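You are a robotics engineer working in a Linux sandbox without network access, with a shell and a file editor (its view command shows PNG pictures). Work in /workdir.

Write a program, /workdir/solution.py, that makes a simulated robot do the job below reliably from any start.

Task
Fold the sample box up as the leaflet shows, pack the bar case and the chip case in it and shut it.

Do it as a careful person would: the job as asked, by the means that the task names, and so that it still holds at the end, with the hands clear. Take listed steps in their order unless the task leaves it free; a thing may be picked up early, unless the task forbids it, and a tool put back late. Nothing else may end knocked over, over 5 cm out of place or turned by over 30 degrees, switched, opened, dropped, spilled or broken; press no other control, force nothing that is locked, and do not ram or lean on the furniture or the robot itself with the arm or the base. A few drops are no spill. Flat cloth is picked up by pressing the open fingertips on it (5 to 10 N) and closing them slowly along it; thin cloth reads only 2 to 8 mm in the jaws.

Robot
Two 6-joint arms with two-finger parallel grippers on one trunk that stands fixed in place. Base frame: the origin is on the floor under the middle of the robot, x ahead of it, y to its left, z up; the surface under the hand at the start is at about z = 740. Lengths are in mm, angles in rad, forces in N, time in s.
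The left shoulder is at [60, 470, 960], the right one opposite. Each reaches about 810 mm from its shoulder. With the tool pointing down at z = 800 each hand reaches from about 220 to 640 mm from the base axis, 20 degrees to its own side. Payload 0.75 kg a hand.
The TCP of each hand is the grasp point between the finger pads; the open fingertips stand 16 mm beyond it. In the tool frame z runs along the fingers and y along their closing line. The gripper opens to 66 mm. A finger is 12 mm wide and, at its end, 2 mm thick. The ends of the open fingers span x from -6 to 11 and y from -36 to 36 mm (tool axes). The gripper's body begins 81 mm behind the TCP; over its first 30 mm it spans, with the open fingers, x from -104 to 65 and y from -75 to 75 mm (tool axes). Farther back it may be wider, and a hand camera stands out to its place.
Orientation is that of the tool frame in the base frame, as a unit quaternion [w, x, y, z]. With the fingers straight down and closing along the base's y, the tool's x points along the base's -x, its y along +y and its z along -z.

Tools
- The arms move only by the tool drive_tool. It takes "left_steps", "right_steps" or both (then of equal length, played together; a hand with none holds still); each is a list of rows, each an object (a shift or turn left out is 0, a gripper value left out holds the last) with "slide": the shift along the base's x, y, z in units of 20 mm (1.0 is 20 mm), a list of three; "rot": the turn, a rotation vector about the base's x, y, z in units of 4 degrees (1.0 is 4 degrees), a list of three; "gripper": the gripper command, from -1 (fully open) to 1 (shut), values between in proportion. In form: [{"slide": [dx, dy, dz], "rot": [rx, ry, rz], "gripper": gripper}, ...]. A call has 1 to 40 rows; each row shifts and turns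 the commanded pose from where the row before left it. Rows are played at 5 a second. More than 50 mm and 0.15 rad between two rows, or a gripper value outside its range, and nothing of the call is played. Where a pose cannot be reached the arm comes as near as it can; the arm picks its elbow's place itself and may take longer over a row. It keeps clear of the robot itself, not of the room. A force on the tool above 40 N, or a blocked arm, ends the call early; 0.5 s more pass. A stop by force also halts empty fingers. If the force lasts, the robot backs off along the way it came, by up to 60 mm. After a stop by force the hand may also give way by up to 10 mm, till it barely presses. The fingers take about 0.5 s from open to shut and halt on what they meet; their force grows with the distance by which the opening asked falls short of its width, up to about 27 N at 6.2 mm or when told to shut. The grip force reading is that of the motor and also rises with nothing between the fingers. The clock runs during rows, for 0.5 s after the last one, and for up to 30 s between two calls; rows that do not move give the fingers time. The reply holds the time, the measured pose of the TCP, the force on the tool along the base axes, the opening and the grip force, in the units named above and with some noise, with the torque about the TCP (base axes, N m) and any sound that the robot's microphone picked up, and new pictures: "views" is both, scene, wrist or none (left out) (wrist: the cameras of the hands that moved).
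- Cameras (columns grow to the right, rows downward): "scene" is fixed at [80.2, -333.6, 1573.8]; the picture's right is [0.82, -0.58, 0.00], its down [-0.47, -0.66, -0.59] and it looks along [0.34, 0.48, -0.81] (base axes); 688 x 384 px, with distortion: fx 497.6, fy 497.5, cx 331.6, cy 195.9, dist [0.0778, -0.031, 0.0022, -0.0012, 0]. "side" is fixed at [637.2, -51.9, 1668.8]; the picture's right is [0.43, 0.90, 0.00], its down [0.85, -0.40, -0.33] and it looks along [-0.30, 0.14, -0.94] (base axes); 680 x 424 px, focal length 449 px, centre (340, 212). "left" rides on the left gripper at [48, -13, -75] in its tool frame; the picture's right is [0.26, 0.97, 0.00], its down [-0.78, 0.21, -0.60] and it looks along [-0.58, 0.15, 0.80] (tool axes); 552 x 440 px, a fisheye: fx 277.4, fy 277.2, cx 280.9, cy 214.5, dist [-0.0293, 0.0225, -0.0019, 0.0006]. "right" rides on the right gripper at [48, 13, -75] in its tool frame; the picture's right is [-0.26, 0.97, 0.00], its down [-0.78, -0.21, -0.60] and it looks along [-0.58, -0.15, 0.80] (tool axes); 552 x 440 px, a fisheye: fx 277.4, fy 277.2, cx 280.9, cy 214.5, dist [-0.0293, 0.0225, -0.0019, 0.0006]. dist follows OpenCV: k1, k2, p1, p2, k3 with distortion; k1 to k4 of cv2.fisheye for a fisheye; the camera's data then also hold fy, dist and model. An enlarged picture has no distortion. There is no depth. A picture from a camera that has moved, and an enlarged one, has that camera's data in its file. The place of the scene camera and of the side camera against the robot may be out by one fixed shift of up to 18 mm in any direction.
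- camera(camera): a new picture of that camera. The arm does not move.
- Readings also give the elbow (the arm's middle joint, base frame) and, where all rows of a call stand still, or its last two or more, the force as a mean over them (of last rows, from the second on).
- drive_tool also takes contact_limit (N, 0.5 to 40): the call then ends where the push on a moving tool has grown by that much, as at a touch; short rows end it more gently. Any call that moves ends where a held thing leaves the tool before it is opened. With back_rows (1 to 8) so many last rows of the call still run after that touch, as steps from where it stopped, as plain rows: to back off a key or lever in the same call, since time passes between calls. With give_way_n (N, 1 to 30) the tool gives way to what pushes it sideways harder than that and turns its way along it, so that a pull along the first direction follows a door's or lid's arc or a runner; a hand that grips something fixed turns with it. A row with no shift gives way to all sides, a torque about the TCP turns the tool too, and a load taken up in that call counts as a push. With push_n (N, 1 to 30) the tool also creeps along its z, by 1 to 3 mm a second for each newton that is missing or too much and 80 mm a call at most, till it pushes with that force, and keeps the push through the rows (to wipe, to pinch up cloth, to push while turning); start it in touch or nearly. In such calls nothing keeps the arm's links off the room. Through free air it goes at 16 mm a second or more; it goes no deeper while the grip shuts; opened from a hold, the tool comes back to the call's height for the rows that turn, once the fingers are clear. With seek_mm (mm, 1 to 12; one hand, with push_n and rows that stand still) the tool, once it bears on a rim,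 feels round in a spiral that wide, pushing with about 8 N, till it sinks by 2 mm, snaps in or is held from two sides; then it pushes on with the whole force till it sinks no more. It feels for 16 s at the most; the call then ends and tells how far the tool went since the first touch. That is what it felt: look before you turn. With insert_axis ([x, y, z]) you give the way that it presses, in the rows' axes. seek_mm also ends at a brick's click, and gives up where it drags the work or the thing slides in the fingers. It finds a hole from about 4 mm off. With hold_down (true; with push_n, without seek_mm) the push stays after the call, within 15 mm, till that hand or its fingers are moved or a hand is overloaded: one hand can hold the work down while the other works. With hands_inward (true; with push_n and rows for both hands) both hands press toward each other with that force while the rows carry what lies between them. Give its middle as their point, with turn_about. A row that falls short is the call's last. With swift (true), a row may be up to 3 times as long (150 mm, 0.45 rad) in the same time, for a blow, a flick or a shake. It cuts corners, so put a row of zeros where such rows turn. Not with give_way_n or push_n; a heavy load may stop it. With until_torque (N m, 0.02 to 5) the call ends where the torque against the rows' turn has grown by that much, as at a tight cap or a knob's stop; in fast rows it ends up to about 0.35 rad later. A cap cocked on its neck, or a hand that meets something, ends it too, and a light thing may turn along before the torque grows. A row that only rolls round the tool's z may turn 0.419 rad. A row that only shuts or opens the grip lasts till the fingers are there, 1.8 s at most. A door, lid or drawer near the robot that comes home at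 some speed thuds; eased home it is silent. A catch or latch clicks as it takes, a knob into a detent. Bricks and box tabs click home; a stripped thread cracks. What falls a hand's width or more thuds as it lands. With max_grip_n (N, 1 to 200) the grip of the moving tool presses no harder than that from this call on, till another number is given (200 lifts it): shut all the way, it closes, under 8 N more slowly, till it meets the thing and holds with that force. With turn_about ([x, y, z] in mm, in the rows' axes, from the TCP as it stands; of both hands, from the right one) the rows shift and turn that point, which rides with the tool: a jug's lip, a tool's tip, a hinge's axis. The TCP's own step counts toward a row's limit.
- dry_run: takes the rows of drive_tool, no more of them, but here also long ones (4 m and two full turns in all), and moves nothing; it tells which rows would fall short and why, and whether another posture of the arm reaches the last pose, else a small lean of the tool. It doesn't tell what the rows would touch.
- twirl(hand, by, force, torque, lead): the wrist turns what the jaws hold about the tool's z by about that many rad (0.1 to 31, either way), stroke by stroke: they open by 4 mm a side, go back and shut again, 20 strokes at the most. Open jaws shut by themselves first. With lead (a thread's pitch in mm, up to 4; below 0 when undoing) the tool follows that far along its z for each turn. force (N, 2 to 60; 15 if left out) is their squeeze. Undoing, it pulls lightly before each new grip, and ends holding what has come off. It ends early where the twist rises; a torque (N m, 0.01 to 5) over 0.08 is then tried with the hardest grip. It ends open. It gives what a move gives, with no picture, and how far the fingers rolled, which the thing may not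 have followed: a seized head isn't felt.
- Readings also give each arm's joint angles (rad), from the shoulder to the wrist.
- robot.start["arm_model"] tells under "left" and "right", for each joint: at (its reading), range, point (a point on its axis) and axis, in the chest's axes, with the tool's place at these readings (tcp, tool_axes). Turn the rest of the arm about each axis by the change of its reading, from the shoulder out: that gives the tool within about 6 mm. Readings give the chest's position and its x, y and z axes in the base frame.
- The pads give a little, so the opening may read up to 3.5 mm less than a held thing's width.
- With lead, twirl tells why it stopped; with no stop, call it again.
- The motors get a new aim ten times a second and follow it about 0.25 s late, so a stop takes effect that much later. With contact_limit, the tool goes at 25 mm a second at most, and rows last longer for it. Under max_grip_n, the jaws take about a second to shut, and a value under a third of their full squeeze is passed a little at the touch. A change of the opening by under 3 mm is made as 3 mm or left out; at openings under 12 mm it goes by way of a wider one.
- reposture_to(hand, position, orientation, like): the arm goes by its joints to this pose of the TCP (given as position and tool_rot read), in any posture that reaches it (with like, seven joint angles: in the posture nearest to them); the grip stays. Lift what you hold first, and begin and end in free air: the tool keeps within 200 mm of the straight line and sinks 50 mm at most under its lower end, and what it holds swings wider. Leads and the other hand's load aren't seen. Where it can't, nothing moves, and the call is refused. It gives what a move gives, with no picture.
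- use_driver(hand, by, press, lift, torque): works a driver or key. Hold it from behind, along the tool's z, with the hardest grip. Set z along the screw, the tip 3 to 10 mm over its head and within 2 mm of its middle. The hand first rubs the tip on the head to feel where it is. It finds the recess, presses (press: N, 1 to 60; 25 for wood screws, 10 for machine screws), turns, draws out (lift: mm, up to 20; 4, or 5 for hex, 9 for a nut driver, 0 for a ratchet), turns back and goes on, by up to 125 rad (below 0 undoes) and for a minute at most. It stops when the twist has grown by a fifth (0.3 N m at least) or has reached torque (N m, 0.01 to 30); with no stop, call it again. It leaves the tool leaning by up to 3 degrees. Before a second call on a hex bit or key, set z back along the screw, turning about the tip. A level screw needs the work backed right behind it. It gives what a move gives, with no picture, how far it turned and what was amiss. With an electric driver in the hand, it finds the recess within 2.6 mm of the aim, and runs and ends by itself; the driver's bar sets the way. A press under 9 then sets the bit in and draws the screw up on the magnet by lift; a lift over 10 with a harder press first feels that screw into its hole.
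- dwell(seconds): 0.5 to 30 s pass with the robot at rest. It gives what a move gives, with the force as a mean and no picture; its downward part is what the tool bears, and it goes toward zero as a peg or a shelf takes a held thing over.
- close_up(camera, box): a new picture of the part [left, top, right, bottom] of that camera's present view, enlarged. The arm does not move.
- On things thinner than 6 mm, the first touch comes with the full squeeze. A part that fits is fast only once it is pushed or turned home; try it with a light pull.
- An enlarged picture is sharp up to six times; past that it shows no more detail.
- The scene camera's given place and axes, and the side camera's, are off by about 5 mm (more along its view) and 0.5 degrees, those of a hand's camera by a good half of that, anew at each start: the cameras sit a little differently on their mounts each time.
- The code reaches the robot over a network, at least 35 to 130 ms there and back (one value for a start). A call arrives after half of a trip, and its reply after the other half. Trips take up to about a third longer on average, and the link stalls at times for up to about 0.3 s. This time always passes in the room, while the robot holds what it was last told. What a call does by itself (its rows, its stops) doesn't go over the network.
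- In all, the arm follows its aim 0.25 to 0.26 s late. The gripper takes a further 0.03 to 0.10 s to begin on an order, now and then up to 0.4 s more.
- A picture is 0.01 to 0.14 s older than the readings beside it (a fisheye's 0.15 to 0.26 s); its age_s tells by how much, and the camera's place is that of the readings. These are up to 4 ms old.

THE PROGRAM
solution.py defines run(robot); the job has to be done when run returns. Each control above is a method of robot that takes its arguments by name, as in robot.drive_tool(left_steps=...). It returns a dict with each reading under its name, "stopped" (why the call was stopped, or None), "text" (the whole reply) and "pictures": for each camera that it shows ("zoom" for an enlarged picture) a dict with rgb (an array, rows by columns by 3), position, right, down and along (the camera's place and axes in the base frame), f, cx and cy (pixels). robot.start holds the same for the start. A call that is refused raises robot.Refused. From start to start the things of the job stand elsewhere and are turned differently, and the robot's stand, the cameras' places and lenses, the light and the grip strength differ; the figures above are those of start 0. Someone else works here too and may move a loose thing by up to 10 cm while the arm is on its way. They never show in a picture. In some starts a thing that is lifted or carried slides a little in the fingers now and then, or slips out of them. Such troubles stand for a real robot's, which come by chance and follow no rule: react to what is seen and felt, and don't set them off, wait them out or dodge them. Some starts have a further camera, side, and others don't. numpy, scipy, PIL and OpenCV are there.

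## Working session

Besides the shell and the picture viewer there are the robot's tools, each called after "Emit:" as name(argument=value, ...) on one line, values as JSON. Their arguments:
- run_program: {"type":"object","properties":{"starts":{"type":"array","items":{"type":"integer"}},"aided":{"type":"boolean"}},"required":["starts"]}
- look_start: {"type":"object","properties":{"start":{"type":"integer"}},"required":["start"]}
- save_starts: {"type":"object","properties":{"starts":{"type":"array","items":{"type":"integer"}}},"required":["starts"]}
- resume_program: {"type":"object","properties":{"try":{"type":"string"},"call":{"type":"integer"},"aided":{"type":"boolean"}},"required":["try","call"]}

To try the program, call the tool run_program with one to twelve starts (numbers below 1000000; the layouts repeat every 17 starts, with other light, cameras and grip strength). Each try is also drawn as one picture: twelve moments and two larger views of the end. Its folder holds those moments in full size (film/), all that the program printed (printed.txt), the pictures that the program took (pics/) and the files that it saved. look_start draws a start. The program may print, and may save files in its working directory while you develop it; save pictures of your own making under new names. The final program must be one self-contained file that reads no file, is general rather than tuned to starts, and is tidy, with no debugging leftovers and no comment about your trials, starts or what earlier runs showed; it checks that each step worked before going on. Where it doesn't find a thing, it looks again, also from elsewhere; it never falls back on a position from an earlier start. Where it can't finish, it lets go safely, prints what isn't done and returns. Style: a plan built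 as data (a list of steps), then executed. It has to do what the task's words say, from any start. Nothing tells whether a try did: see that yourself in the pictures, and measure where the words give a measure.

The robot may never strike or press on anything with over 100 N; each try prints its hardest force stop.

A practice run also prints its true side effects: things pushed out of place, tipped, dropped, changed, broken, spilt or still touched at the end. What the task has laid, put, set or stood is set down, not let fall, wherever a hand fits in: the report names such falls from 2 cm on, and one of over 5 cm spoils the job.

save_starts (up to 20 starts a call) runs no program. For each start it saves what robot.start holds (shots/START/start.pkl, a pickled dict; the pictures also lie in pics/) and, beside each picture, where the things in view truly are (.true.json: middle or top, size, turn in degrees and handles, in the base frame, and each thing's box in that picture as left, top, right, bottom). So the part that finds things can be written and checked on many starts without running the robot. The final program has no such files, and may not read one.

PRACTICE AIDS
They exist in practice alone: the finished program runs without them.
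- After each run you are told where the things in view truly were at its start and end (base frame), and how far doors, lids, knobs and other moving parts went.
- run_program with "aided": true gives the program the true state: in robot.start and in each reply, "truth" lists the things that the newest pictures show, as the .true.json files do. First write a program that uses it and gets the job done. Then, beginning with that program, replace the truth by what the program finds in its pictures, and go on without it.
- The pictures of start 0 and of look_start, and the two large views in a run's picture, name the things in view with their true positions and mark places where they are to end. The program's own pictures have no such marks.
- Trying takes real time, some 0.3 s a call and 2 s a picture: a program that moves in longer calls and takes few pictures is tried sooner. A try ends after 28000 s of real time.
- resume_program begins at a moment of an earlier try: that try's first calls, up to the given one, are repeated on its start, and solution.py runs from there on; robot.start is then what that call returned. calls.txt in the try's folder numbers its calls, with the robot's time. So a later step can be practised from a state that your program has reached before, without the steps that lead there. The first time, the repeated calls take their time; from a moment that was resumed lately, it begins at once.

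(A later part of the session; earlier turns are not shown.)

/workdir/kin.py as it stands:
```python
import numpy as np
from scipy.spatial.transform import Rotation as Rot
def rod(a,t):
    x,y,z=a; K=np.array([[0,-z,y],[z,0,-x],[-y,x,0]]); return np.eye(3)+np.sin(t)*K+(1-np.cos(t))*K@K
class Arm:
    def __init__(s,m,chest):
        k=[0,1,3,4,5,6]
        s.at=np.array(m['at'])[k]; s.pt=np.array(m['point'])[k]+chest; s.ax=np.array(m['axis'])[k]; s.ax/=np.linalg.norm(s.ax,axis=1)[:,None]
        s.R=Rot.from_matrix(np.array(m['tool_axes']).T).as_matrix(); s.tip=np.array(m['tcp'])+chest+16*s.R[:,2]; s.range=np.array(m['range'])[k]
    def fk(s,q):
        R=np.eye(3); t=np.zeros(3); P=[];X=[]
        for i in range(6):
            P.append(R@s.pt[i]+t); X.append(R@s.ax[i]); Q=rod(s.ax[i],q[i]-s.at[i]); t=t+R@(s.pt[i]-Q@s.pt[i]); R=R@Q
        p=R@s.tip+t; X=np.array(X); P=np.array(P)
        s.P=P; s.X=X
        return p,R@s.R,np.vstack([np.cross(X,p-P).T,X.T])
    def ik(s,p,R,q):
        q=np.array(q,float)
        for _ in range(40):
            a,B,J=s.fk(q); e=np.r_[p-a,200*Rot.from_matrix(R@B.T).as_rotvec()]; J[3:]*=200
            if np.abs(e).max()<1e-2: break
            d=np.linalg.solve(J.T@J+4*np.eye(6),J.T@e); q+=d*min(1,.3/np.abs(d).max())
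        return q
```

```bash
cd /workdir && cat lib.py
```

```text
import numpy as np, cv2, pickle, glob, re
from scipy.spatial.transform import Rotation as Rot
from dev import project
from kin import Arm
np.set_printoptions(precision=1,suppress=True,linewidth=200)
HANDS=('left','right')
def qmat(q): return Rot.from_quat([q[1],q[2],q[3],q[0]]).as_matrix()
def rv(v): return Rot.from_rotvec(v).as_matrix()
def vec(R): return Rot.from_matrix(R).as_rotvec()
def unit(v):
    v=np.asarray(v,float); return v/np.linalg.norm(v)
def frame(z,y):
    z=unit(z); y=np.asarray(y,float); y=unit(y-z*(y@z)); return np.column_stack([np.cross(y,z),y,z])
DOWN=frame([0,0,-1],[0,1,0])
def Rz(d): return rv([0,0,np.radians(d)])
def Rx(d): return rv([np.radians(d),0,0])
def Ry(d): return rv([0,np.radians(d),0])
A=lambda *a: np.array(a,float)
sin=lambda d:np.sin(np.radians(d)); cos=lambda d:np.cos(np.radians(d))
BAND=A(2.6,18.8,8,2.6,3.4,3.3)/1000
KP=A(150,300,230,70,50,15)
# hand hull (dev only): boxes in the tool frame from the tips
def hull(w):
    B=[((-33,33),(-77,77),(-132,-88)),((36,66),(-28,28),(-112,-84)),((-110,-55),(-23,23),(-152,-103)),((-60,0),(-20,20),(-160,-135)),((-32,32),(-35,35),(-240,-130))]
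    for s in(1,-1):
        for a,b in((15,30),(30,50),(50,88)):
            l=min((a+b)/2,60); B.append(((-2-.345*l,8+.21*l),sorted((s*(w/2+.09*l),s*(w/2+2+.4*min(l,50)))),(-b,-a)))
    return np.array(B,float)
def pts(B): return np.concatenate([np.stack(np.meshgrid(*[np.linspace(a,b,int((b-a)/14)+2) for a,b in x]),-1).reshape(-1,3) for x in B])
def gap(B,P):
    d=np.maximum(B[None,:,:,0]-P[:,None],P[:,None]-B[None,:,:,1]); return (np.linalg.norm(np.maximum(d,0),axis=2)+np.minimum(d.max(2),0)).min()
SLAB=np.array([[(-300,178),(-700,700),(745,830)]],float)
def step(c,c1):
    dp=c1[0]-16*c1[1][:,2]-c[0]+16*c[1][:,2]; dr=vec(c1[1]@c[1].T); k=min(1,48/max(np.linalg.norm(dp),1e-9),.145/max(np.linalg.norm(dr),1e-9))
    if k<1: dp*=k; dr*=k; R1=rv(dr)@c[1]; c1=(c[0]-16*c[1][:,2]+dp+16*R1[:,2],R1)
    return {'slide':(dp/20).tolist(),'rot':(np.degrees(dr)/4).tolist()},c1
class Hand:
    def __init__(s,b,h):
        s.h=h; s.b=b; s.arm=Arm(b.model[h],A(0,0,960)); s.off=np.zeros(6); s.cmd=s.read(); s.aim=s.pose(); s.sign=np.zeros(6); s.dp=np.zeros(3); s.dr=np.zeros(3); s.w=66
    def pose(s): return s.arm.fk(s.q())[:2]
    def read(s):
        r=s.b.last; R=qmat(r[s.h+'_tool_rot']); return np.array(r[s.h+'_position'],float)+16*R[:,2],R
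    def q(s): return s.arm.ik(*s.read(),np.array(s.b.last[s.h+'_joint angles'])[[0,1,3,4,5,6]])+s.off
    def solve(s,p,R):
        q=A(.8,.6,1.5,0,1,0); B=s.arm.fk(q)[1]
        q[5]=np.arctan2(R[:,0]@B[:,1],R[:,0]@B[:,0])*np.sign(s.arm.X[5]@B[:,2]); q=s.arm.ik(p,R,q); q[5]=(q[5]+np.pi)%(2*np.pi)-np.pi
        return q
    def margin(s,p,R):
        q=s.solve(p,R); a=s.arm
        return min((590-np.linalg.norm(p-216*R[:,2]-a.pt[1]))/100,abs(q[4])-.3,(q-a.range[:,0]).min()*2,(a.range[:,1]-q).min()*2)
    def command(s,q,sign,F):
        a=s.arm; p,R,J=a.fk(q); c=p-110*R[:,2]
        g=-np.cross(a.X,c-a.P)[:,2]/1000
        sag=(A(0,-80,-10,50,160,0)*g+A(0,35,-10,0,3,0))/1000
        p,R,_=a.fk(q-s.off+sag+BAND*sign+J[:3].T@F/1000/KP)
        return p+s.dp,rv(s.dr)@R
class Bot:
    """poses are of the fingertips' middle (TCP+16 z)"""
    def __init__(s,robot):
        s.r=robot; s.last=robot.start; s.cams=dict(robot.start.get('pictures',{})); s.n=0; s.states={}; s.mem={}; s.T={}; s.fake=isinstance(robot,Fake)
        s.model=robot.start.get('arm_model') or pickle.load(open('/workdir/runs/013_start13/arm.pkl','rb'))
        s.H={h:Hand(s,h) for h in HANDS}
        if s.last['time_s']>0:
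            for f in sorted(glob.glob('/workdir/runs/*/state.pkl'))[::-1]:
                S=pickle.load(open(f,'rb')); k=min(S,key=lambda k:np.abs(np.subtract(k,s.key())).max()); d=np.abs(np.subtract(k,s.key())).max(); S=S[k] if d<.6 else None
                if S:
                    S=pickle.loads(S); s.mem=S['mem']; s.n=S['n']; s.T=S['T']
                    for h in HANDS: s.H[h].__dict__.update(S[h])
                    print('resumed from',f,s.n); break
            else: print('NO STATE',s.key(),s.last['time_s']); raise SystemExit
    def key(s): return (*s.last['left_position'],*s.last['right_position'],*s.last['left_joint angles'])
    def mark(s,t):
        s.call('dwell',seconds=.5)
        s.states[s.key()]=pickle.dumps(dict(mem=s.mem,n=s.n,T=s.T,mark=t,last={k:v for k,v in s.last.items() if k not in('pictures','truth')},**{h:{k:v for k,v in H.__dict__.items() if k not in('b','arm')} for h,H in s.H.items()}))
        if not s.fake: pickle.dump(s.states,open('state.pkl','wb'))
        print('=== MARK',t,'call',s.n)
    def pose(s,h): return s.H[h].pose()
    def force(s,h): return np.array(s.last[h+'_wrist_force'])
    def call(s,name,**k):
        r=getattr(s.r,name)(**k); s.n+=1; s.cams.update(r.get('pictures',{}))
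        if 'left_position' in r: s.last=r
        if r.get('pictures'): s.T={t['name'].replace('sample box ',''):t for t in r.get('truth',[])}|({} if name!='close_up' else s.T)
        for l in r['text'].split('\n'):
            if any(x in l for x in('short','sound','heard','click','micro')): print('   !',l[:150])
            if 'out of reach' in l: raise SystemExit
        return r
    def wait(s,t): return s.call('dwell',seconds=t)
    def clear(s,D):
        o={h:[(*s.H[h].aim,None)]*len(next(iter(D.values()))) for h in HANDS}|D; B={h:hull(s.H[h].w) for h in HANDS}; P={h:pts(B[h]) for h in HANDS}; hh=sl=tb=999
        for i in [*range(0,len(o['left']),3),-1]:
            X={h:o[h][i][0]+P[h]@o[h][i][1].T for h in HANDS}
            hh=min(hh,gap(B['left'],(X['right']-o['left'][i][0])@o['left'][i][1]))
            for h in D: sl=min(sl,gap(SLAB,X[h])); tb=min(tb,X[h][:len(pts(B[h][:5])),2].min()-740)
        if hh<12 or sl<8 or tb<10: print(f'CLEAR [{s.n+1}] hands {hh:.0f} slab {sl:.0f} table {tb:.0f}')
    def path(s,left=None,right=None,v=120,w=32,pause=0,learn=1.,F=None,strict=False,**k):
        """each: list of (p,R[,opening]); None entries keep; F: force to exert {hand:vec}"""
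        W={h:x for h,x in(('left',left),('right',right)) if x}
        n=max(map(len,W.values())); cur={h:s.H[h].aim for h in W}; D={h:[] for h in W}
        for i in range(n):
            T={};m=1
            for h in W:
                t=W[h][min(i,len(W[h])-1)]; p=cur[h][0] if t[0] is None else np.asarray(t[0],float); R=cur[h][1] if t[1] is None else t[1]
                T[h]=(p,vec(R@cur[h][1].T),t[2] if len(t)>2 else None)
                m=max(m,np.linalg.norm(p-cur[h][0])/(v*.2),np.degrees(np.linalg.norm(T[h][1]))/(min(w,32)*.2))
            m=int(np.ceil(m-1e-6))
            for h,(p,r,g) in T.items():
                p0,R0=cur[h]
                if g is not None: s.H[h].w=g
                for j in range(1,m+1): cur[h]=(p0+(p-p0)*j/m,rv(r*j/m)@R0); D[h].append((*cur[h],g))
        s.clear(D); rows={h:[] for h in W}; after={h:[] for h in W}
        for h in W:
            H=s.H[h]; q=H.q(); c=H.cmd; f=np.asarray((F or {}).get(h,np.zeros(3)),float); dmax=0; q5=9; lim=9
            for p,R,g in D[h]:
                q1=H.arm.ik(p,R,q); d=q1-q; q=q1; H.sign=np.where(np.abs(d)>4e-4,np.sign(d),H.sign)
                sg=H.sign
                if f.any():
                    t=H.arm.fk(q)[2][:3].T@f/1000/KP; sg=np.where(np.abs(d)>3e-3,sg,.7*np.clip(t/BAND*2,-1,1))
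                c1=H.command(q,sg,f); dmax=max(dmax,np.linalg.norm(p-216*R[:,2]-H.arm.pt[1])); q5=min(q5,abs(q[4])); lim=min(lim,(q-H.arm.range[:,0]).min(),(H.arm.range[:,1]-q).min())
                row,c1=step(c,c1)
                if g is not None: row['gripper']=float(np.clip(1-g/33,-1,1))
                c=c1; rows[h].append(row); after[h].append(c)
            if dmax>590 or q5<.35 or lim<.1: print(f'REACH [{s.n+1}]',h,round(dmax),'q5',round(q5,2),'lim',round(lim,2),q)
            for i in range(pause):
                row,c=step(c,H.command(q,0,f) if i==2 and f.any() else c); rows[h].append(row); after[h].append(c)
        N=len(next(iter(rows.values())))
        a=0
        while a<N:
            kk=dict(k)
            if a+40<N: kk.pop('views',None)
            if s.fake: s.r.aim={h:(s.H[h],D[h][min(a+39,len(D[h])-1)]) for h in W}
            r=s.call('drive_tool',**{h+'_steps':rows[h][a:a+40] for h in W},**kk); z=min(a+40,N)
            if r['stopped'] and 'left the tool' in r['stopped'] and not strict:
                m=re.search(r'row (\d+)',r['stopped']); z=a+int(m[1]) if m else z; print('   (let go, going on)')
                for h in W: s.H[h].cmd=after[h][z-1]
                s.call('drive_tool',**{h+'_steps':[step(H.read(),H.cmd)[0]] for h,H in s.H.items()})
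            elif r['stopped']:
                print('STOP',r['stopped'][:110])
                for H in s.H.values(): H.cmd=H.read(); H.aim=H.pose()
                if 'contact_limit' not in k: s.cam('side'); s.angles('stop'); s.cam(next(iter(W))); raise SystemExit
                return False
            for h in W: s.H[h].cmd=after[h][z-1]
            a=z
        for h in W:
            H=s.H[h]; H.aim=cur[h]; p,R=H.pose()
            if learn and h not in (F or {}): H.dp+=learn*np.clip(H.aim[0]-p,-8,8); H.dr+=learn*.5*vec(H.aim[1]@R.T)
        return True
    def go(s,h,p=None,R=None,g=None,F=None,**k): return s.path(**{h:[(p,R,g)]},F=None if F is None else {h:F},**k)
    def travel(s,h,p,R,g=None,v=200,**k):
        H=s.H[h]; p0,R0=H.aim; q0=H.arm.ik(p0,R0,H.q()); q1=H.solve(p,R); n=int(np.abs(q1-q0).max()/.4)+1
        return s.via(h,[(p0+(p-p0)*t,H.arm.fk(q0+(q1-q0)*t)[1],g) for t in np.arange(1,n+1)/n],v=v,**k)
    def via(s,h,W,F=None,**k): return s.path(**{h:W},F=None if F is None else {h:F},**k)
    def settle(s,h,tol=1.,n=3):
        for i in range(n):
            if np.linalg.norm(s.pose(h)[0]-s.H[h].aim[0])<tol: break
            s.go(h,learn=.6)
    def by(s,h,d,**k): return s.go(h,s.H[h].aim[0]+np.asarray(d,float),**k)
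    def show(s,t,hs=HANDS):
        if not s.fake: print(f'[{s.n}]',t,*[f"{h[0]}: e{s.pose(h)[0]-s.H[h].aim[0]} F{s.force(h).round().astype(int)} w{s.last[h+'_width']}/{s.last[h+'_grip_force']}" for h in ([hs] if hs in HANDS else hs)])
    def angles(s,t=''):
        if s.fake: return
        T=s.T; b=T.get('sample box',{})
        print('    ',t,b.get('centre'),b.get('yaw'),b.get('tilt'),' '.join(f"{''.join(w[0] for w in k.split()) if k!='lid' else k}={v['now']:.0f}" for k,v in sorted(T.items()) if 'now' in v and abs(v['now']-s.mem.setdefault('ang',{}).get(k,0))>1.5 and not s.mem['ang'].update({k:v['now']})))
    def zoom(s,cam,P,w=50):
        c=s.cams[cam]; q=project(c,P); H,W=c['rgb'].shape[:2]; a=w*W/H
        x=np.clip(q[0],a,W-a); y=np.clip(q[1],w,H-w)
        return s.call('close_up',camera=cam,box=[int(x-a),int(y-w),int(x+a),int(y+w)])['pictures']['zoom']
    def cam(s,cam): return s.call('camera',camera=cam)['pictures'].get(cam)
    def start13(s):
        if s.H['left'].off.any(): return
        s.H['left'].off=A(25.5,7.4,-11.1,-43,-17.6,-18.9)/1000; s.H['right'].off=A(-6.2,1.6,-2.5,-9.2,18.4,-47.3)/1000
        for H in s.H.values(): H.aim=H.pose()
class Fake:
    """perfect follower for offline reach and clearance checks"""
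    fake=True
    def __init__(s,mark=None,start=13):
        s.start=pickle.load(open(f'/workdir/shots/{start}/start.pkl','rb')); s.start['pictures']={}
        if mark: s.start=next(S['last'] for f in sorted(glob.glob('/workdir/runs/*/state.pkl'))[::-1] for S in map(pickle.loads,pickle.load(open(f,'rb')).values()) if S.get('mark')==mark)
        s.now=dict(s.start,text='',stopped=None)
    def drive_tool(s,**k):
        s.now=dict(s.now)
        for h,(H,(p,R,g)) in s.aim.items():
            q=H.solve(p,R)-H.off; p,R,_=H.arm.fk(q); x=Rot.from_matrix(R).as_quat()
            s.now.update({h+'_position':list(p-16*R[:,2]),h+'_tool_rot':[x[3],*x[:3]],h+'_joint angles':list(np.insert(q,2,0)),h+'_width':H.w})
        return s.now
    def dwell(s,**k): return s.now
    camera=dwell
```

```bash
cd /workdir && cat job.py && cat solution.py && cat kin.py
```

```text
from lib import *
WORK=A(370,6,740)
SHIFT=A(2.4,-1.9,0)
class Job:
    def __init__(s,robot):
        s.b=b=Bot(robot); b.start13(); s.back,s.front='left','right'
        s.o,s.Q=b.mem.get('box',(WORK,np.eye(3)))
    def look(s,t='',cam='side'):
        b=s.b
        if b.fake: return
        if cam: b.cam(cam)
        T=b.T; b.angles(t)
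        if 'sample box' not in T: print('NOT SEEN'); return
        c=A(*T['sample box']['centre']); yaw=T['sample box']['yaw']
        P=[(A(0,0),c[:2])]+[(A(*f),A(*T[n]['pivot'][:2])) for n,f in(('back wall',(0,56.5)),('front wall',(0,-56.5)),('left side',(-71.5,0)),('right side',(71.5,0))) if n in T]
        ax=[np.degrees(np.arctan2(T[n]['axis'][1],T[n]['axis'][0]))+d for n,d in(('back wall',0),('front wall',180),('left side',-90),('right side',90)) if n in T]
        yaw+=np.mean([0]+[(a-yaw+180)%360-180 for a in ax]); Q=Rz(yaw)
        c=np.mean([p-Q[:2,:2]@f for f,p in P],0)
        s.o,s.Q=A(*c,740)+SHIFT+np.cross([0,0,-.0048],A(*c,0)-A(324,120,0)),Rz(yaw-.275); b.mem['box']=s.o,s.Q
    def at(s,P,R,w=66,side=None):
        """pose with the tips' middle, or the tip that lies toward `side`, on box point P"""
        p=np.asarray(P,float)-3*R[:,0]
        if side is not None: p=p-w/2*R[:,1]*np.sign(R[:,1]@np.asarray(side,float))
        return s.o+s.Q@p,s.Q@R,w
    def up(s,h,z=860):
        b=s.b; p=b.H[h].aim[0]; b.go(h,A(p[0],p[1],max(z,p[2])),learn=0)
    def away(s,h):
        s.up(h); sg=1 if h=='left' else -1; s.b.travel(h,A(330,sg*300,900),Rz(-sg*60)@DOWN)
    def reach(s,h,p,R,w,dz=60):
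        b=s.b; b.travel(h,p+A(0,0,dz),R,w); b.go(h,p,pause=1); b.settle(h,.8)
    def hold(s,h,u,v,lean=28,force=18,w=56):
        sg=1 if h=='left' else -1; R=Rx(-sg*lean)@Rz(sg*90)@DOWN; b=s.b
        s.reach(h,*s.at((u,v,7),R,w)); b.go(h,*s.at((u,v,3),R,w),F=[0,0,-force],pause=1); b.show('hold',h)
    def case(s,name):
        b=s.b; t=b.T.get(name) or {'bar case':dict(centre=[367,-175],yaw=-153),'chip case':dict(centre=[540,-120],yaw=-175)}[name]
        return A(*t['centre'][:2],746)+SHIFT,t['yaw']
    def pick(s,name):
        b=s.b; h=s.front; s.look(); c,yaw=s.case(name); lean=Ry(-20)@DOWN
        R=max((Rz(yaw+k)@lean for k in(0,180)),key=lambda R:b.H[h].margin(c,R))
        s.reach(h,c-3*R[:,0]+A(0,0,22),R,66); b.go(h,c-3*R[:,0],learn=0); b.go(h,g=0,pause=4,learn=0); b.show('grip',h); return lean
    def park(s,name,P):
        b=s.b; h=s.front; R=Rz(90)@s.pick(name)
        b.by(h,(0,0,30),v=60,learn=0); b.travel(h,A(*P,776),R,v=120,pause=1); b.go(h,A(*P,746),v=40,learn=0); b.go(h,g=66,pause=3,learn=0); s.up(h)
    def drag(s,goal=WORK):
        b=s.b; h=s.back; R=Rx(-12)@Rz(-90)@DOWN
        for i in range(3):
            s.reach(h,*s.at((0,40,7),R),dz=30); F=[0,0,-12]; b.go(h,*s.at((0,40,3),R),F=F,pause=1)
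            d=goal-s.o; s.o,s.Q=goal+d*min(14/(np.linalg.norm(d)+1e-6),1),np.eye(3); b.go(h,*s.at((0,40,3),R),F=F,v=50,pause=2); b.show('drag',h); s.up(h,800); s.away(h); s.look('dragged')
            if np.linalg.norm(s.o-goal)<6: break
    def pinch_roll(s,h,edge,out,R0,angle=32,span=64.5):
        """lift the free edge at box point `edge` whose panel runs along `out`"""
        b=s.b; out=A(*out,0); P=A(*edge,3)-span*out; ax=np.cross(out,[0,0,1]); F=A(0,0,-14); G=F-3*s.Q@out; w=min(66,span+4)
        f=lambda a,w,dz=0:s.at(P+A(0,0,dz),rv(ax*np.radians(a))@R0,w,-out)
        s.reach(h,*f(-1.5,w,5)); b.go(h,*f(-1.5,w),F=F,pause=1,v=30)
        b.go(h,*f(-1.5,span-1.5)[:2],span-5,F=G,pause=3); b.show('pinch',h)
        b.via(h,[f(a,span-2)[:2] for a in np.linspace(5,angle,5)],F=G*.75,pause=8); b.show('rolled',h); s.look(cam=h)
        b.go(h,*f(angle,66,2),pause=2,learn=0)
        return f
    def side(s,sg):
        b=s.b; h=s.back; v=25; out=A(sg,0,0); R0=Rx(-15)@Rz(-90)@DOWN
        f=s.pinch_roll(h,(sg*129.5,v),(sg,0),R0)
        b.go(h,*f(10,66,8),learn=0); s.look('released',h)
        R=lambda lean:Ry(sg*lean)@R0
        tip=lambda u,z,lean:s.at((sg*u,v,z),R(lean),66,out)
        b.go(h,*tip(134,3,3),learn=0)
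        arc=lambda t,r:(71.5+r*cos(t)+1.5*sin(t),1.5+r*sin(t)-1.5*cos(t))
        W=[tip(124,4,4),tip(116,18,6),tip(*arc(45,46),6)]+[tip(*arc(t,46),l) for t,l in((60,6),(80,3),(100,0),(120,0),(139,0))]
        b.via(h,W,v=60,learn=0); b.go(h,*tip(*arc(150,46),-5),F=s.Q@A(-sg*sin(146),0,cos(146))*10,v=30,pause=1); b.show('over',h); s.look(cam=h); b.wait(10); s.look(cam=h)
        b.via(h,W[:3:-1],v=80,learn=0); s.up(h); s.look('side done',h)
    def ear(s,sg,sv):
        b=s.b; h=s.back if sv>0 else s.front; k=sg*sv
        def f(a,w,side=88,r=45,l=33,dz=0):
            e=A(sg*cos(side),0,sin(side)); n=A(-sg*sin(side),0,cos(side))
            return s.at(A(sg*71.5,sv*53.3,1.5+dz)+l*e+r*(A(0,sv*cos(a),0)+n*sin(a)),Rz(k*(a-90))@DOWN,w)
        b.travel(h,*f(-10,50,dz=65),pause=1); b.go(h,*f(-10,50),pause=1); b.go(h,g=0,pause=3,learn=0)
        b.via(h,[f(a,0)[:2] for a in np.linspace(-3,153,25)],w=40,learn=0); s.look('twisted',h); b.wait(9)
        b.via(h,[f(a,0)[:2] for a in np.linspace(146,92,9)],learn=0); b.go(h,g=20,pause=1,learn=0); s.up(h,850); s.look('ear done',h)
    def grip_side(s,sg=1,v=16,force=16):
        b=s.b; h=s.back; R=Rx(-30)@Rz(90)@DOWN; f=lambda u,w,dz=0:s.at((sg*u,v,43+dz),R,w)
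        b.travel(h,*f(72,44,50),pause=1); b.go(h,*f(72,44),pause=1); b.settle(h); b.go(h,g=0,pause=3,learn=0)
        b.go(h,F=[0,0,-force],pause=1); b.show('grip side',h)
    def ungrip_side(s):
        b=s.b; h=s.back; b.by(h,(0,0,1),learn=0,pause=1); b.go(h,g=24,pause=2,learn=0); s.away(h)
    def front_lift(s):
        b=s.b; h=s.front; u=50
        f=s.pinch_roll(h,(u,-180.3),(0,-1),DOWN,28,62.5); b.go(h,*f(8,66,8),learn=0); s.look('released',h)
        b.go(h,*s.at((u,-190,6),Rx(10)@DOWN,66,(0,-1,0)),learn=0)
    def front_up(s):
        b=s.b; h=s.front; u=50
        tip=lambda v,z,lean,w:s.at((u,v,z),Rx(lean)@DOWN,w,(0,-1,0))
        arc=lambda t,r=50:(-56.5-r*cos(t)-1.5*sin(t),1.5+r*sin(t)-1.5*cos(t))
        b.go(h,*tip(-188,4,35,52),pause=1); b.go(h,*tip(-170,4,35,52),v=40,learn=0); s.look('under',h)
        b.via(h,[tip(-160,25,35,52),tip(-143,48,35,52)],v=50,learn=0); s.look('lifted',h)
        W=[tip(-110,44,35,52)]+[tip(*arc(t),l,52) for t,l in((55,35),(75,33),(93,30))]
        b.via(h,W,v=50,learn=0); b.show('up'); s.look('up',h); b.wait(6)
        b.via(h,W[-2:0:-1]+[tip(-110,50,35,60),tip(-150,110,35,60)],learn=0); s.look('front done',h)
    def roll_in(s):
        b=s.b; h=s.front; u=-14
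        def tip(a,T,lean,r=44,off=0):
            d=lambda t:A(-cos(t),sin(t)); p=A(-56.5,1.5)+57.8*d(a)+6.9*d(a+np.clip(T-a-22,0,95))+r*d(T)+(1.5+off)*d(T-90)
            return s.at((u,*p),Rx(lean)@DOWN,66 if T<170 else min(66,(p[0]+60)/cos(lean)),(0,1,0))
        b.travel(h,*tip(48,58,42,70,35)); b.via(h,[tip(48,58,42,48,35),tip(48,58,42,40,12)],pause=1)
        b.via(h,[tip(*x) for x in((52,64,42,40),(62,80,40),(75,105,40),(86,130,36),(90,155,30,46),(90,175,25,47))],v=50,learn=0); s.look('175',h); b.show('',h)
        b.via(h,[tip(90,T,np.interp(T,(175,235),(25,6)),49) for T in range(180,251,5)],v=25,learn=0,pause=2); s.look('250',h); b.show('',h)
    def lock(s):
        b=s.b; h=s.front; u=-14
        f=lambda lean,w,z=13:s.at((u,-58,z),Rx(lean)@DOWN,w,(0,-1,0))
        for lean,w in((8,22),(16,15),(22,10)):
            b.go(h,*f(lean,w)[:2],w-6,w=10,learn=0,pause=1); s.look(f'lean {lean}',h); b.show('',h)
        b.go(h,g=0,pause=3,learn=0); s.look('shut',h); b.show('',h)
        b.go(h,*f(0,10)[:2],learn=0,pause=1); s.look('back',h); b.show('',h)
        b.go(h,g=b.last[h+'_width']+20,pause=2,learn=0); s.up(h); s.look('inner done',h)
    def press_top(s,lean=35,force=16,v=None):
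        b=s.b; h=s.front; R=Rx(lean)@Rz(-90)@DOWN
        f=lambda z:s.at(A(0,v or -53+lean/11,z)+5*R[:,0]*min(1,lean/15),R,56)
        s.reach(h,*f(67),dz=40); b.go(h,*f(61),F=[0,0,-force],pause=2); b.show('top',h)
    def on_flap(s,bw,lid,flap,w=0,r=18,off=0,play=0):
        d=lambda t:A(0,cos(t),sin(t)); T=bw+lid+flap
        return s.at(A(0,56.5,1.5)+58.1*d(bw)+102.8*d(bw+lid)+r*d(T)+off*d(T+90),Rx(T+play-90)@DOWN,w)
    def back_up(s):
        b=s.b; h=s.back; u=0
        b.travel(h,*s.at((u,235,130),DOWN)); f=s.pinch_roll(h,(u,267.5),(0,1),DOWN,32,58); b.go(h,*f(8,66,8),learn=0); s.look('released',h)
        tip=lambda v,z,lean,w=40:s.at((u,v,z),Rx(-lean)@DOWN,w,(0,1,0))
        b.go(h,*tip(277,5,46),pause=1); b.via(h,[tip(258,4,46),s.on_flap(0,14,30,40)],v=40,learn=0); s.look('under',h)
        b.go(h,g=0,pause=3,learn=0); b.show('grip',h); s.look('grip',h)
        K=[(0,14,30),(3,30,25),(40,28,10),(70,12,5),(95,0,0)]
        for k in range(4): b.via(h,s.chain(K[k:k+2]),v=70,learn=0); s.look(K[k+1],h)
        b.show(''); b.wait(8); b.via(h,s.chain([K[-1],(58,8,5)]),v=70,learn=0); b.go(h,g=40,pause=2,learn=0); b.go(h,*s.on_flap(58,8,5,40,80),learn=0); s.look('back done',h)
    def lid(s):
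        """hinge, direction and inner normal of the resting lid"""
        b=s.b; bw,lid=b.mem['lid']=tuple(b.T[n]['now'] if n in b.T and not b.fake else x for n,x in zip(('back wall','lid'),b.mem.get('lid',(48,8)))); d=lambda t:A(0,cos(t),sin(t))
        return A(0,56.5,1.5)+58.1*d(bw),d(bw+lid),d(bw+lid+90)
    def wing(s,sg,top=118):
        b=s.b; h=s.back; s.look(); o,e,n=s.lid()
        def f(a,w=0,ds=0,r=40):
            d=A(sg*cos(a),0,0)+sin(a)*n
            return s.at(o+(66+ds)*e+A(sg*66.7,0,0)+r*d,frame(-e,-(cos(a)*n-A(sg*sin(a),0,0))),w)
        b.travel(h,*f(0,60,100),pause=1); b.go(h,*f(0,60),pause=1); s.look('at wing',h); b.go(h,g=0,pause=3,learn=0); b.show('grip',h)
        b.via(h,[f(a)[:2] for a in np.linspace(6,top,20)],learn=0); s.look('twisted',h); b.show('',h); b.wait(3)
        b.via(h,[f(a)[:2] for a in np.linspace(top-6,66,9)],learn=0); b.go(h,g=30,pause=1,learn=0); b.go(h,*f(66,30,100),learn=0); s.look('wing',h)
    def squeeze(s,sg):
        b=s.b; h=s.back; s.look(); o,e,n=s.lid(); U=A(sg,0,0)
        def f(a,B,dn=0,ds=0):
            pa=A(66.7+40*cos(a)+3*sin(a),40*sin(a)-3*cos(a)); m=(pa+B)/2; y=pa-B
            return s.at(o+(70+ds)*e+m[0]*U+(m[1]+dn)*n,frame(-e,-(y[0]*U+y[1]*n)),min(66,np.linalg.norm(y)))
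        B=lambda a:A(np.interp(a,(45,90,120,160),(60,52,43,31)),np.interp(a,(45,90,120,145),(-18,-12,-5,-1.5)))
        b.travel(h,*f(45,B(45),dn=-45,ds=90)); b.via(h,[f(45,B(45),dn=-45),f(45,B(45))],learn=0); s.look('nested',h)
        W=[f(a,B(a)) for a in range(52,158,7)]
        b.via(h,W[:8],learn=0); s.look('100',h); b.via(h,W[8:],learn=0,pause=2); s.look('squeezed',h); b.show('',h); b.wait(8)
        b.via(h,W[-2:2:-1]+[f(66,B(66),dn=-30),f(66,B(66),dn=-30,ds=90)],learn=0); s.look('wing done',h)
    def flap(s):
        b=s.b; h=s.back; s.look(); s.lid(); bw,lid=b.mem['lid']; K0=(bw,lid,0); K1=(36,6,97)
        b.travel(h,*s.on_flap(*K0,60,80),pause=1); b.go(h,*s.on_flap(*K0,60),pause=1); b.go(h,g=0,pause=3,learn=0); b.show('grip',h)
        b.via(h,s.chain([K0,K1],14),learn=0); s.look('flap bent',h); b.show(''); b.wait(7)
        K2=(42,7,55); b.via(h,s.chain([K1,K2],6),learn=0); b.go(h,g=40,pause=2,learn=0); b.go(h,*s.on_flap(*K2,40,70),learn=0); s.up(h,960); s.look('flap done',h)
    def chain(s,K,n=4):
        K=np.array(K,float); return [s.on_flap(*(a+(c-a)*t))[:2] for a,c in zip(K,K[1:]) for t in np.arange(1,n+1)/n]
    def pack(s,name,z,turn):
        b=s.b; h=s.front; R=Rz(turn)@s.pick(name)
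        b.by(h,(0,0,95),v=80,learn=0); f=lambda dz:s.at((0,2,z+6+dz),R)[:2]
        b.travel(h,*f(75),v=120,pause=1); b.settle(h); b.go(h,*f(0),v=50,learn=0,pause=1); b.show('down',h)
        b.go(h,g=b.last[h+'_width']+8,pause=2,learn=0); b.go(h,*f(100),learn=0); s.look('packed',h)
        if not b.fake: print(b.T.get(name))
    def shut(s):
        part=s.b.mem.get('part',0); b=s.b; L,H=s.back,s.front; d=lambda t:A(0,cos(t),sin(t))
        H1=lambda bw:A(0,56.5,1.5)+58.1*d(bw)
        B=lambda E,x:H1(90)+x*d(E)+1.5*d(E-90)
        push=lambda E,x,lean,w=0,tilt=0:s.at(B(E,x),Rx(-lean)@Ry(-tilt)@DOWN,w,(0,1,-1))
        def corner(E,a,r,lean):
            y=B(E,102.8)-1.5*d(E-90)+r*d(E+a)+1.5*d(E+a-90)-B(E,0)
            x,w=np.linalg.solve(np.c_[d(E),d(180-lean)][1:],y[1:])
            return push(E,x,lean,min(66,w),10)
        F=A(0,-2,-3)
        if not part:
            s.look(); s.press_top(62,14,-51); low=lambda v,z,w=0:s.at((0,v,z),Rx(-55)@DOWN,w,(0,-1,1))
            b.travel(L,*low(230,150)); b.via(L,[low(200,44),low(150,32)],pause=1)
            b.via(L,[low(*(A(56.5,1.5)+50*d(t)[1:]+1.5*d(t-90)[1:])) for t in np.linspace(35,86,7)],v=50,learn=0)
            b.via(L,[s.at(H1(88)+x*d(E)+2.5*d(E-90),Rx(-55)@DOWN,0) for x,E in((5,100),(30,106),(76,114))],v=50)
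            b.via(L,[push(E,78,l) for E,l in((122,54),(128,51))],v=30,pause=1); s.look('128',H); b.show('')
            b.via(L,[push(129,78,48,w) for w in(16,32,48,64)]+[push(131,78,35,64,5),push(133,78,22,64,10)],v=40,pause=1); b.settle(L); s.look('open',H); b.show(''); b.mem['part']=1; b.mark('nest')
        b.via(L,[corner(*x) for x in((134,55,43,14),(135,70,43,9),(136,85,42,6))],v=40,F=A(0,2,0)); s.look('85',H); b.show('')
        b.via(L,[corner(*x) for x in((137,100,41,4),(139,113,38,3))],v=40,F=A(0,3,0)); s.look('113',H); b.show('')
        b.via(L,[corner(*x) for x in((148,114,28,3),(155,112,20,4),(161,108,13,6))],v=40,F=A(0,3,-2)); s.look('161',H); b.show('')
        b.via(L,[push(162,48,10,66,10)],v=40,F=A(0,1,-3)); s.look('open',H); b.show('')
        b.by(H,(0,0,6),learn=0,pause=1); b.by(H,(0,-50,10),learn=0); s.look('left alone',H)
        b.via(L,[push(E,48,10,66,10) for E in(168,175,183)],v=30,F=A(0,1,-6),pause=2); s.look('180',H); b.show('')
        b.via(L,[push(181,x,l,w,5) for x,l,w in((48,18,66),(60,18,30),(80,15,0),(90,10,0))],v=40,F=A(0,0,-5),pause=2); s.look('front',H); b.show('')
        b.go(L,F=[0,0,-10],pause=3); s.look('pressed',H); b.show('')
        b.wait(8); b.by(L,(0,0,10),learn=0); b.by(L,(0,20,80),learn=0); s.look('free',H); b.wait(20); s.look('later',H)
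import sys; sys.path.insert(0,'/workdir')
from job import *
def run(robot):
    j=Job(robot); b=j.b
    plan=[('placed',lambda:(j.away('left'),j.away('right'),j.park('bar case',(320,-340)),j.away('right'),j.park('chip case',(430,-335)),j.away('right'),j.drag())),
    ('side2',lambda:(j.hold('right',0,-120),j.side(1),j.side(-1))),
    ('backears',lambda:(j.ear(-1,1),j.ear(1,1))),
    ('ears',lambda:(j.away('left'),j.away('right'),j.look(),j.hold('left',0,100),j.ear(1,-1),j.ear(-1,-1))),
    ('frontup',lambda:(b.travel('right',*j.at((50,-150,110),DOWN)),j.front_lift(),j.up('left'),j.grip_side(),j.front_up())),
    ('front',lambda:(j.roll_in(),j.lock())),
    ('seated',lambda:(b.by('right',(0,-60,0),learn=0),j.ungrip_side(),j.look(),j.press_top(),j.look('seated','right'),j.up('right',880),j.hold('right',0,0,lean=22),j.look())),
    ('backup',j.back_up),
    ('wings',lambda:(j.wing(1),j.squeeze(1),j.wing(-1),j.squeeze(-1))),
    ('flap',lambda:(j.up('right',850),j.press_top(55),j.flap())),
    ('packed',lambda:(j.up('right',850),j.away('left'),j.pack('chip case',3,90),j.pack('bar case',19,0))),
    ('shut',j.shut)]
    names=[n for n,_ in plan]; a=names.index(b.mem['done'])+1 if 'done' in b.mem else 0
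    for n,f in plan[a:names.index(UPTO)+1]: f(); b.mem['done']=n; b.mark(n)
UPTO='shut'
if __name__=='__main__':
    run(Fake())
import numpy as np
from scipy.spatial.transform import Rotation as Rot
def rod(a,t):
    x,y,z=a; K=np.array([[0,-z,y],[z,0,-x],[-y,x,0]]); return np.eye(3)+np.sin(t)*K+(1-np.cos(t))*K@K
class Arm:
    def __init__(s,m,chest):
        k=[0,1,3,4,5,6]
        s.at=np.array(m['at'])[k]; s.pt=np.array(m['point'])[k]+chest; s.ax=np.array(m['axis'])[k]; s.ax/=np.linalg.norm(s.ax,axis=1)[:,None]
        s.R=Rot.from_matrix(np.array(m['tool_axes']).T).as_matrix(); s.tip=np.array(m['tcp'])+chest+16*s.R[:,2]; s.range=np.array(m['range'])[k]
    def fk(s,q):
        R=np.eye(3); t=np.zeros(3); P=[];X=[]
        for i in range(6):
            P.append(R@s.pt[i]+t); X.append(R@s.ax[i]); Q=rod(s.ax[i],q[i]-s.at[i]); t=t+R@(s.pt[i]-Q@s.pt[i]); R=R@Q
        p=R@s.tip+t; X=np.array(X); P=np.array(P)
        s.P=P; s.X=X
        return p,R@s.R,np.vstack([np.cross(X,p-P).T,X.T])
    def ik(s,p,R,q):
        q=np.array(q,float)
        for _ in range(40):
            a,B,J=s.fk(q); e=np.r_[p-a,200*Rot.from_matrix(R@B.T).as_rotvec()]; J[3:]*=200
            if np.abs(e).max()<1e-2: break
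            d=np.linalg.solve(J.T@J+4*np.eye(6),J.T@e); q+=d*min(1,.3/np.abs(d).max())
        return q
```

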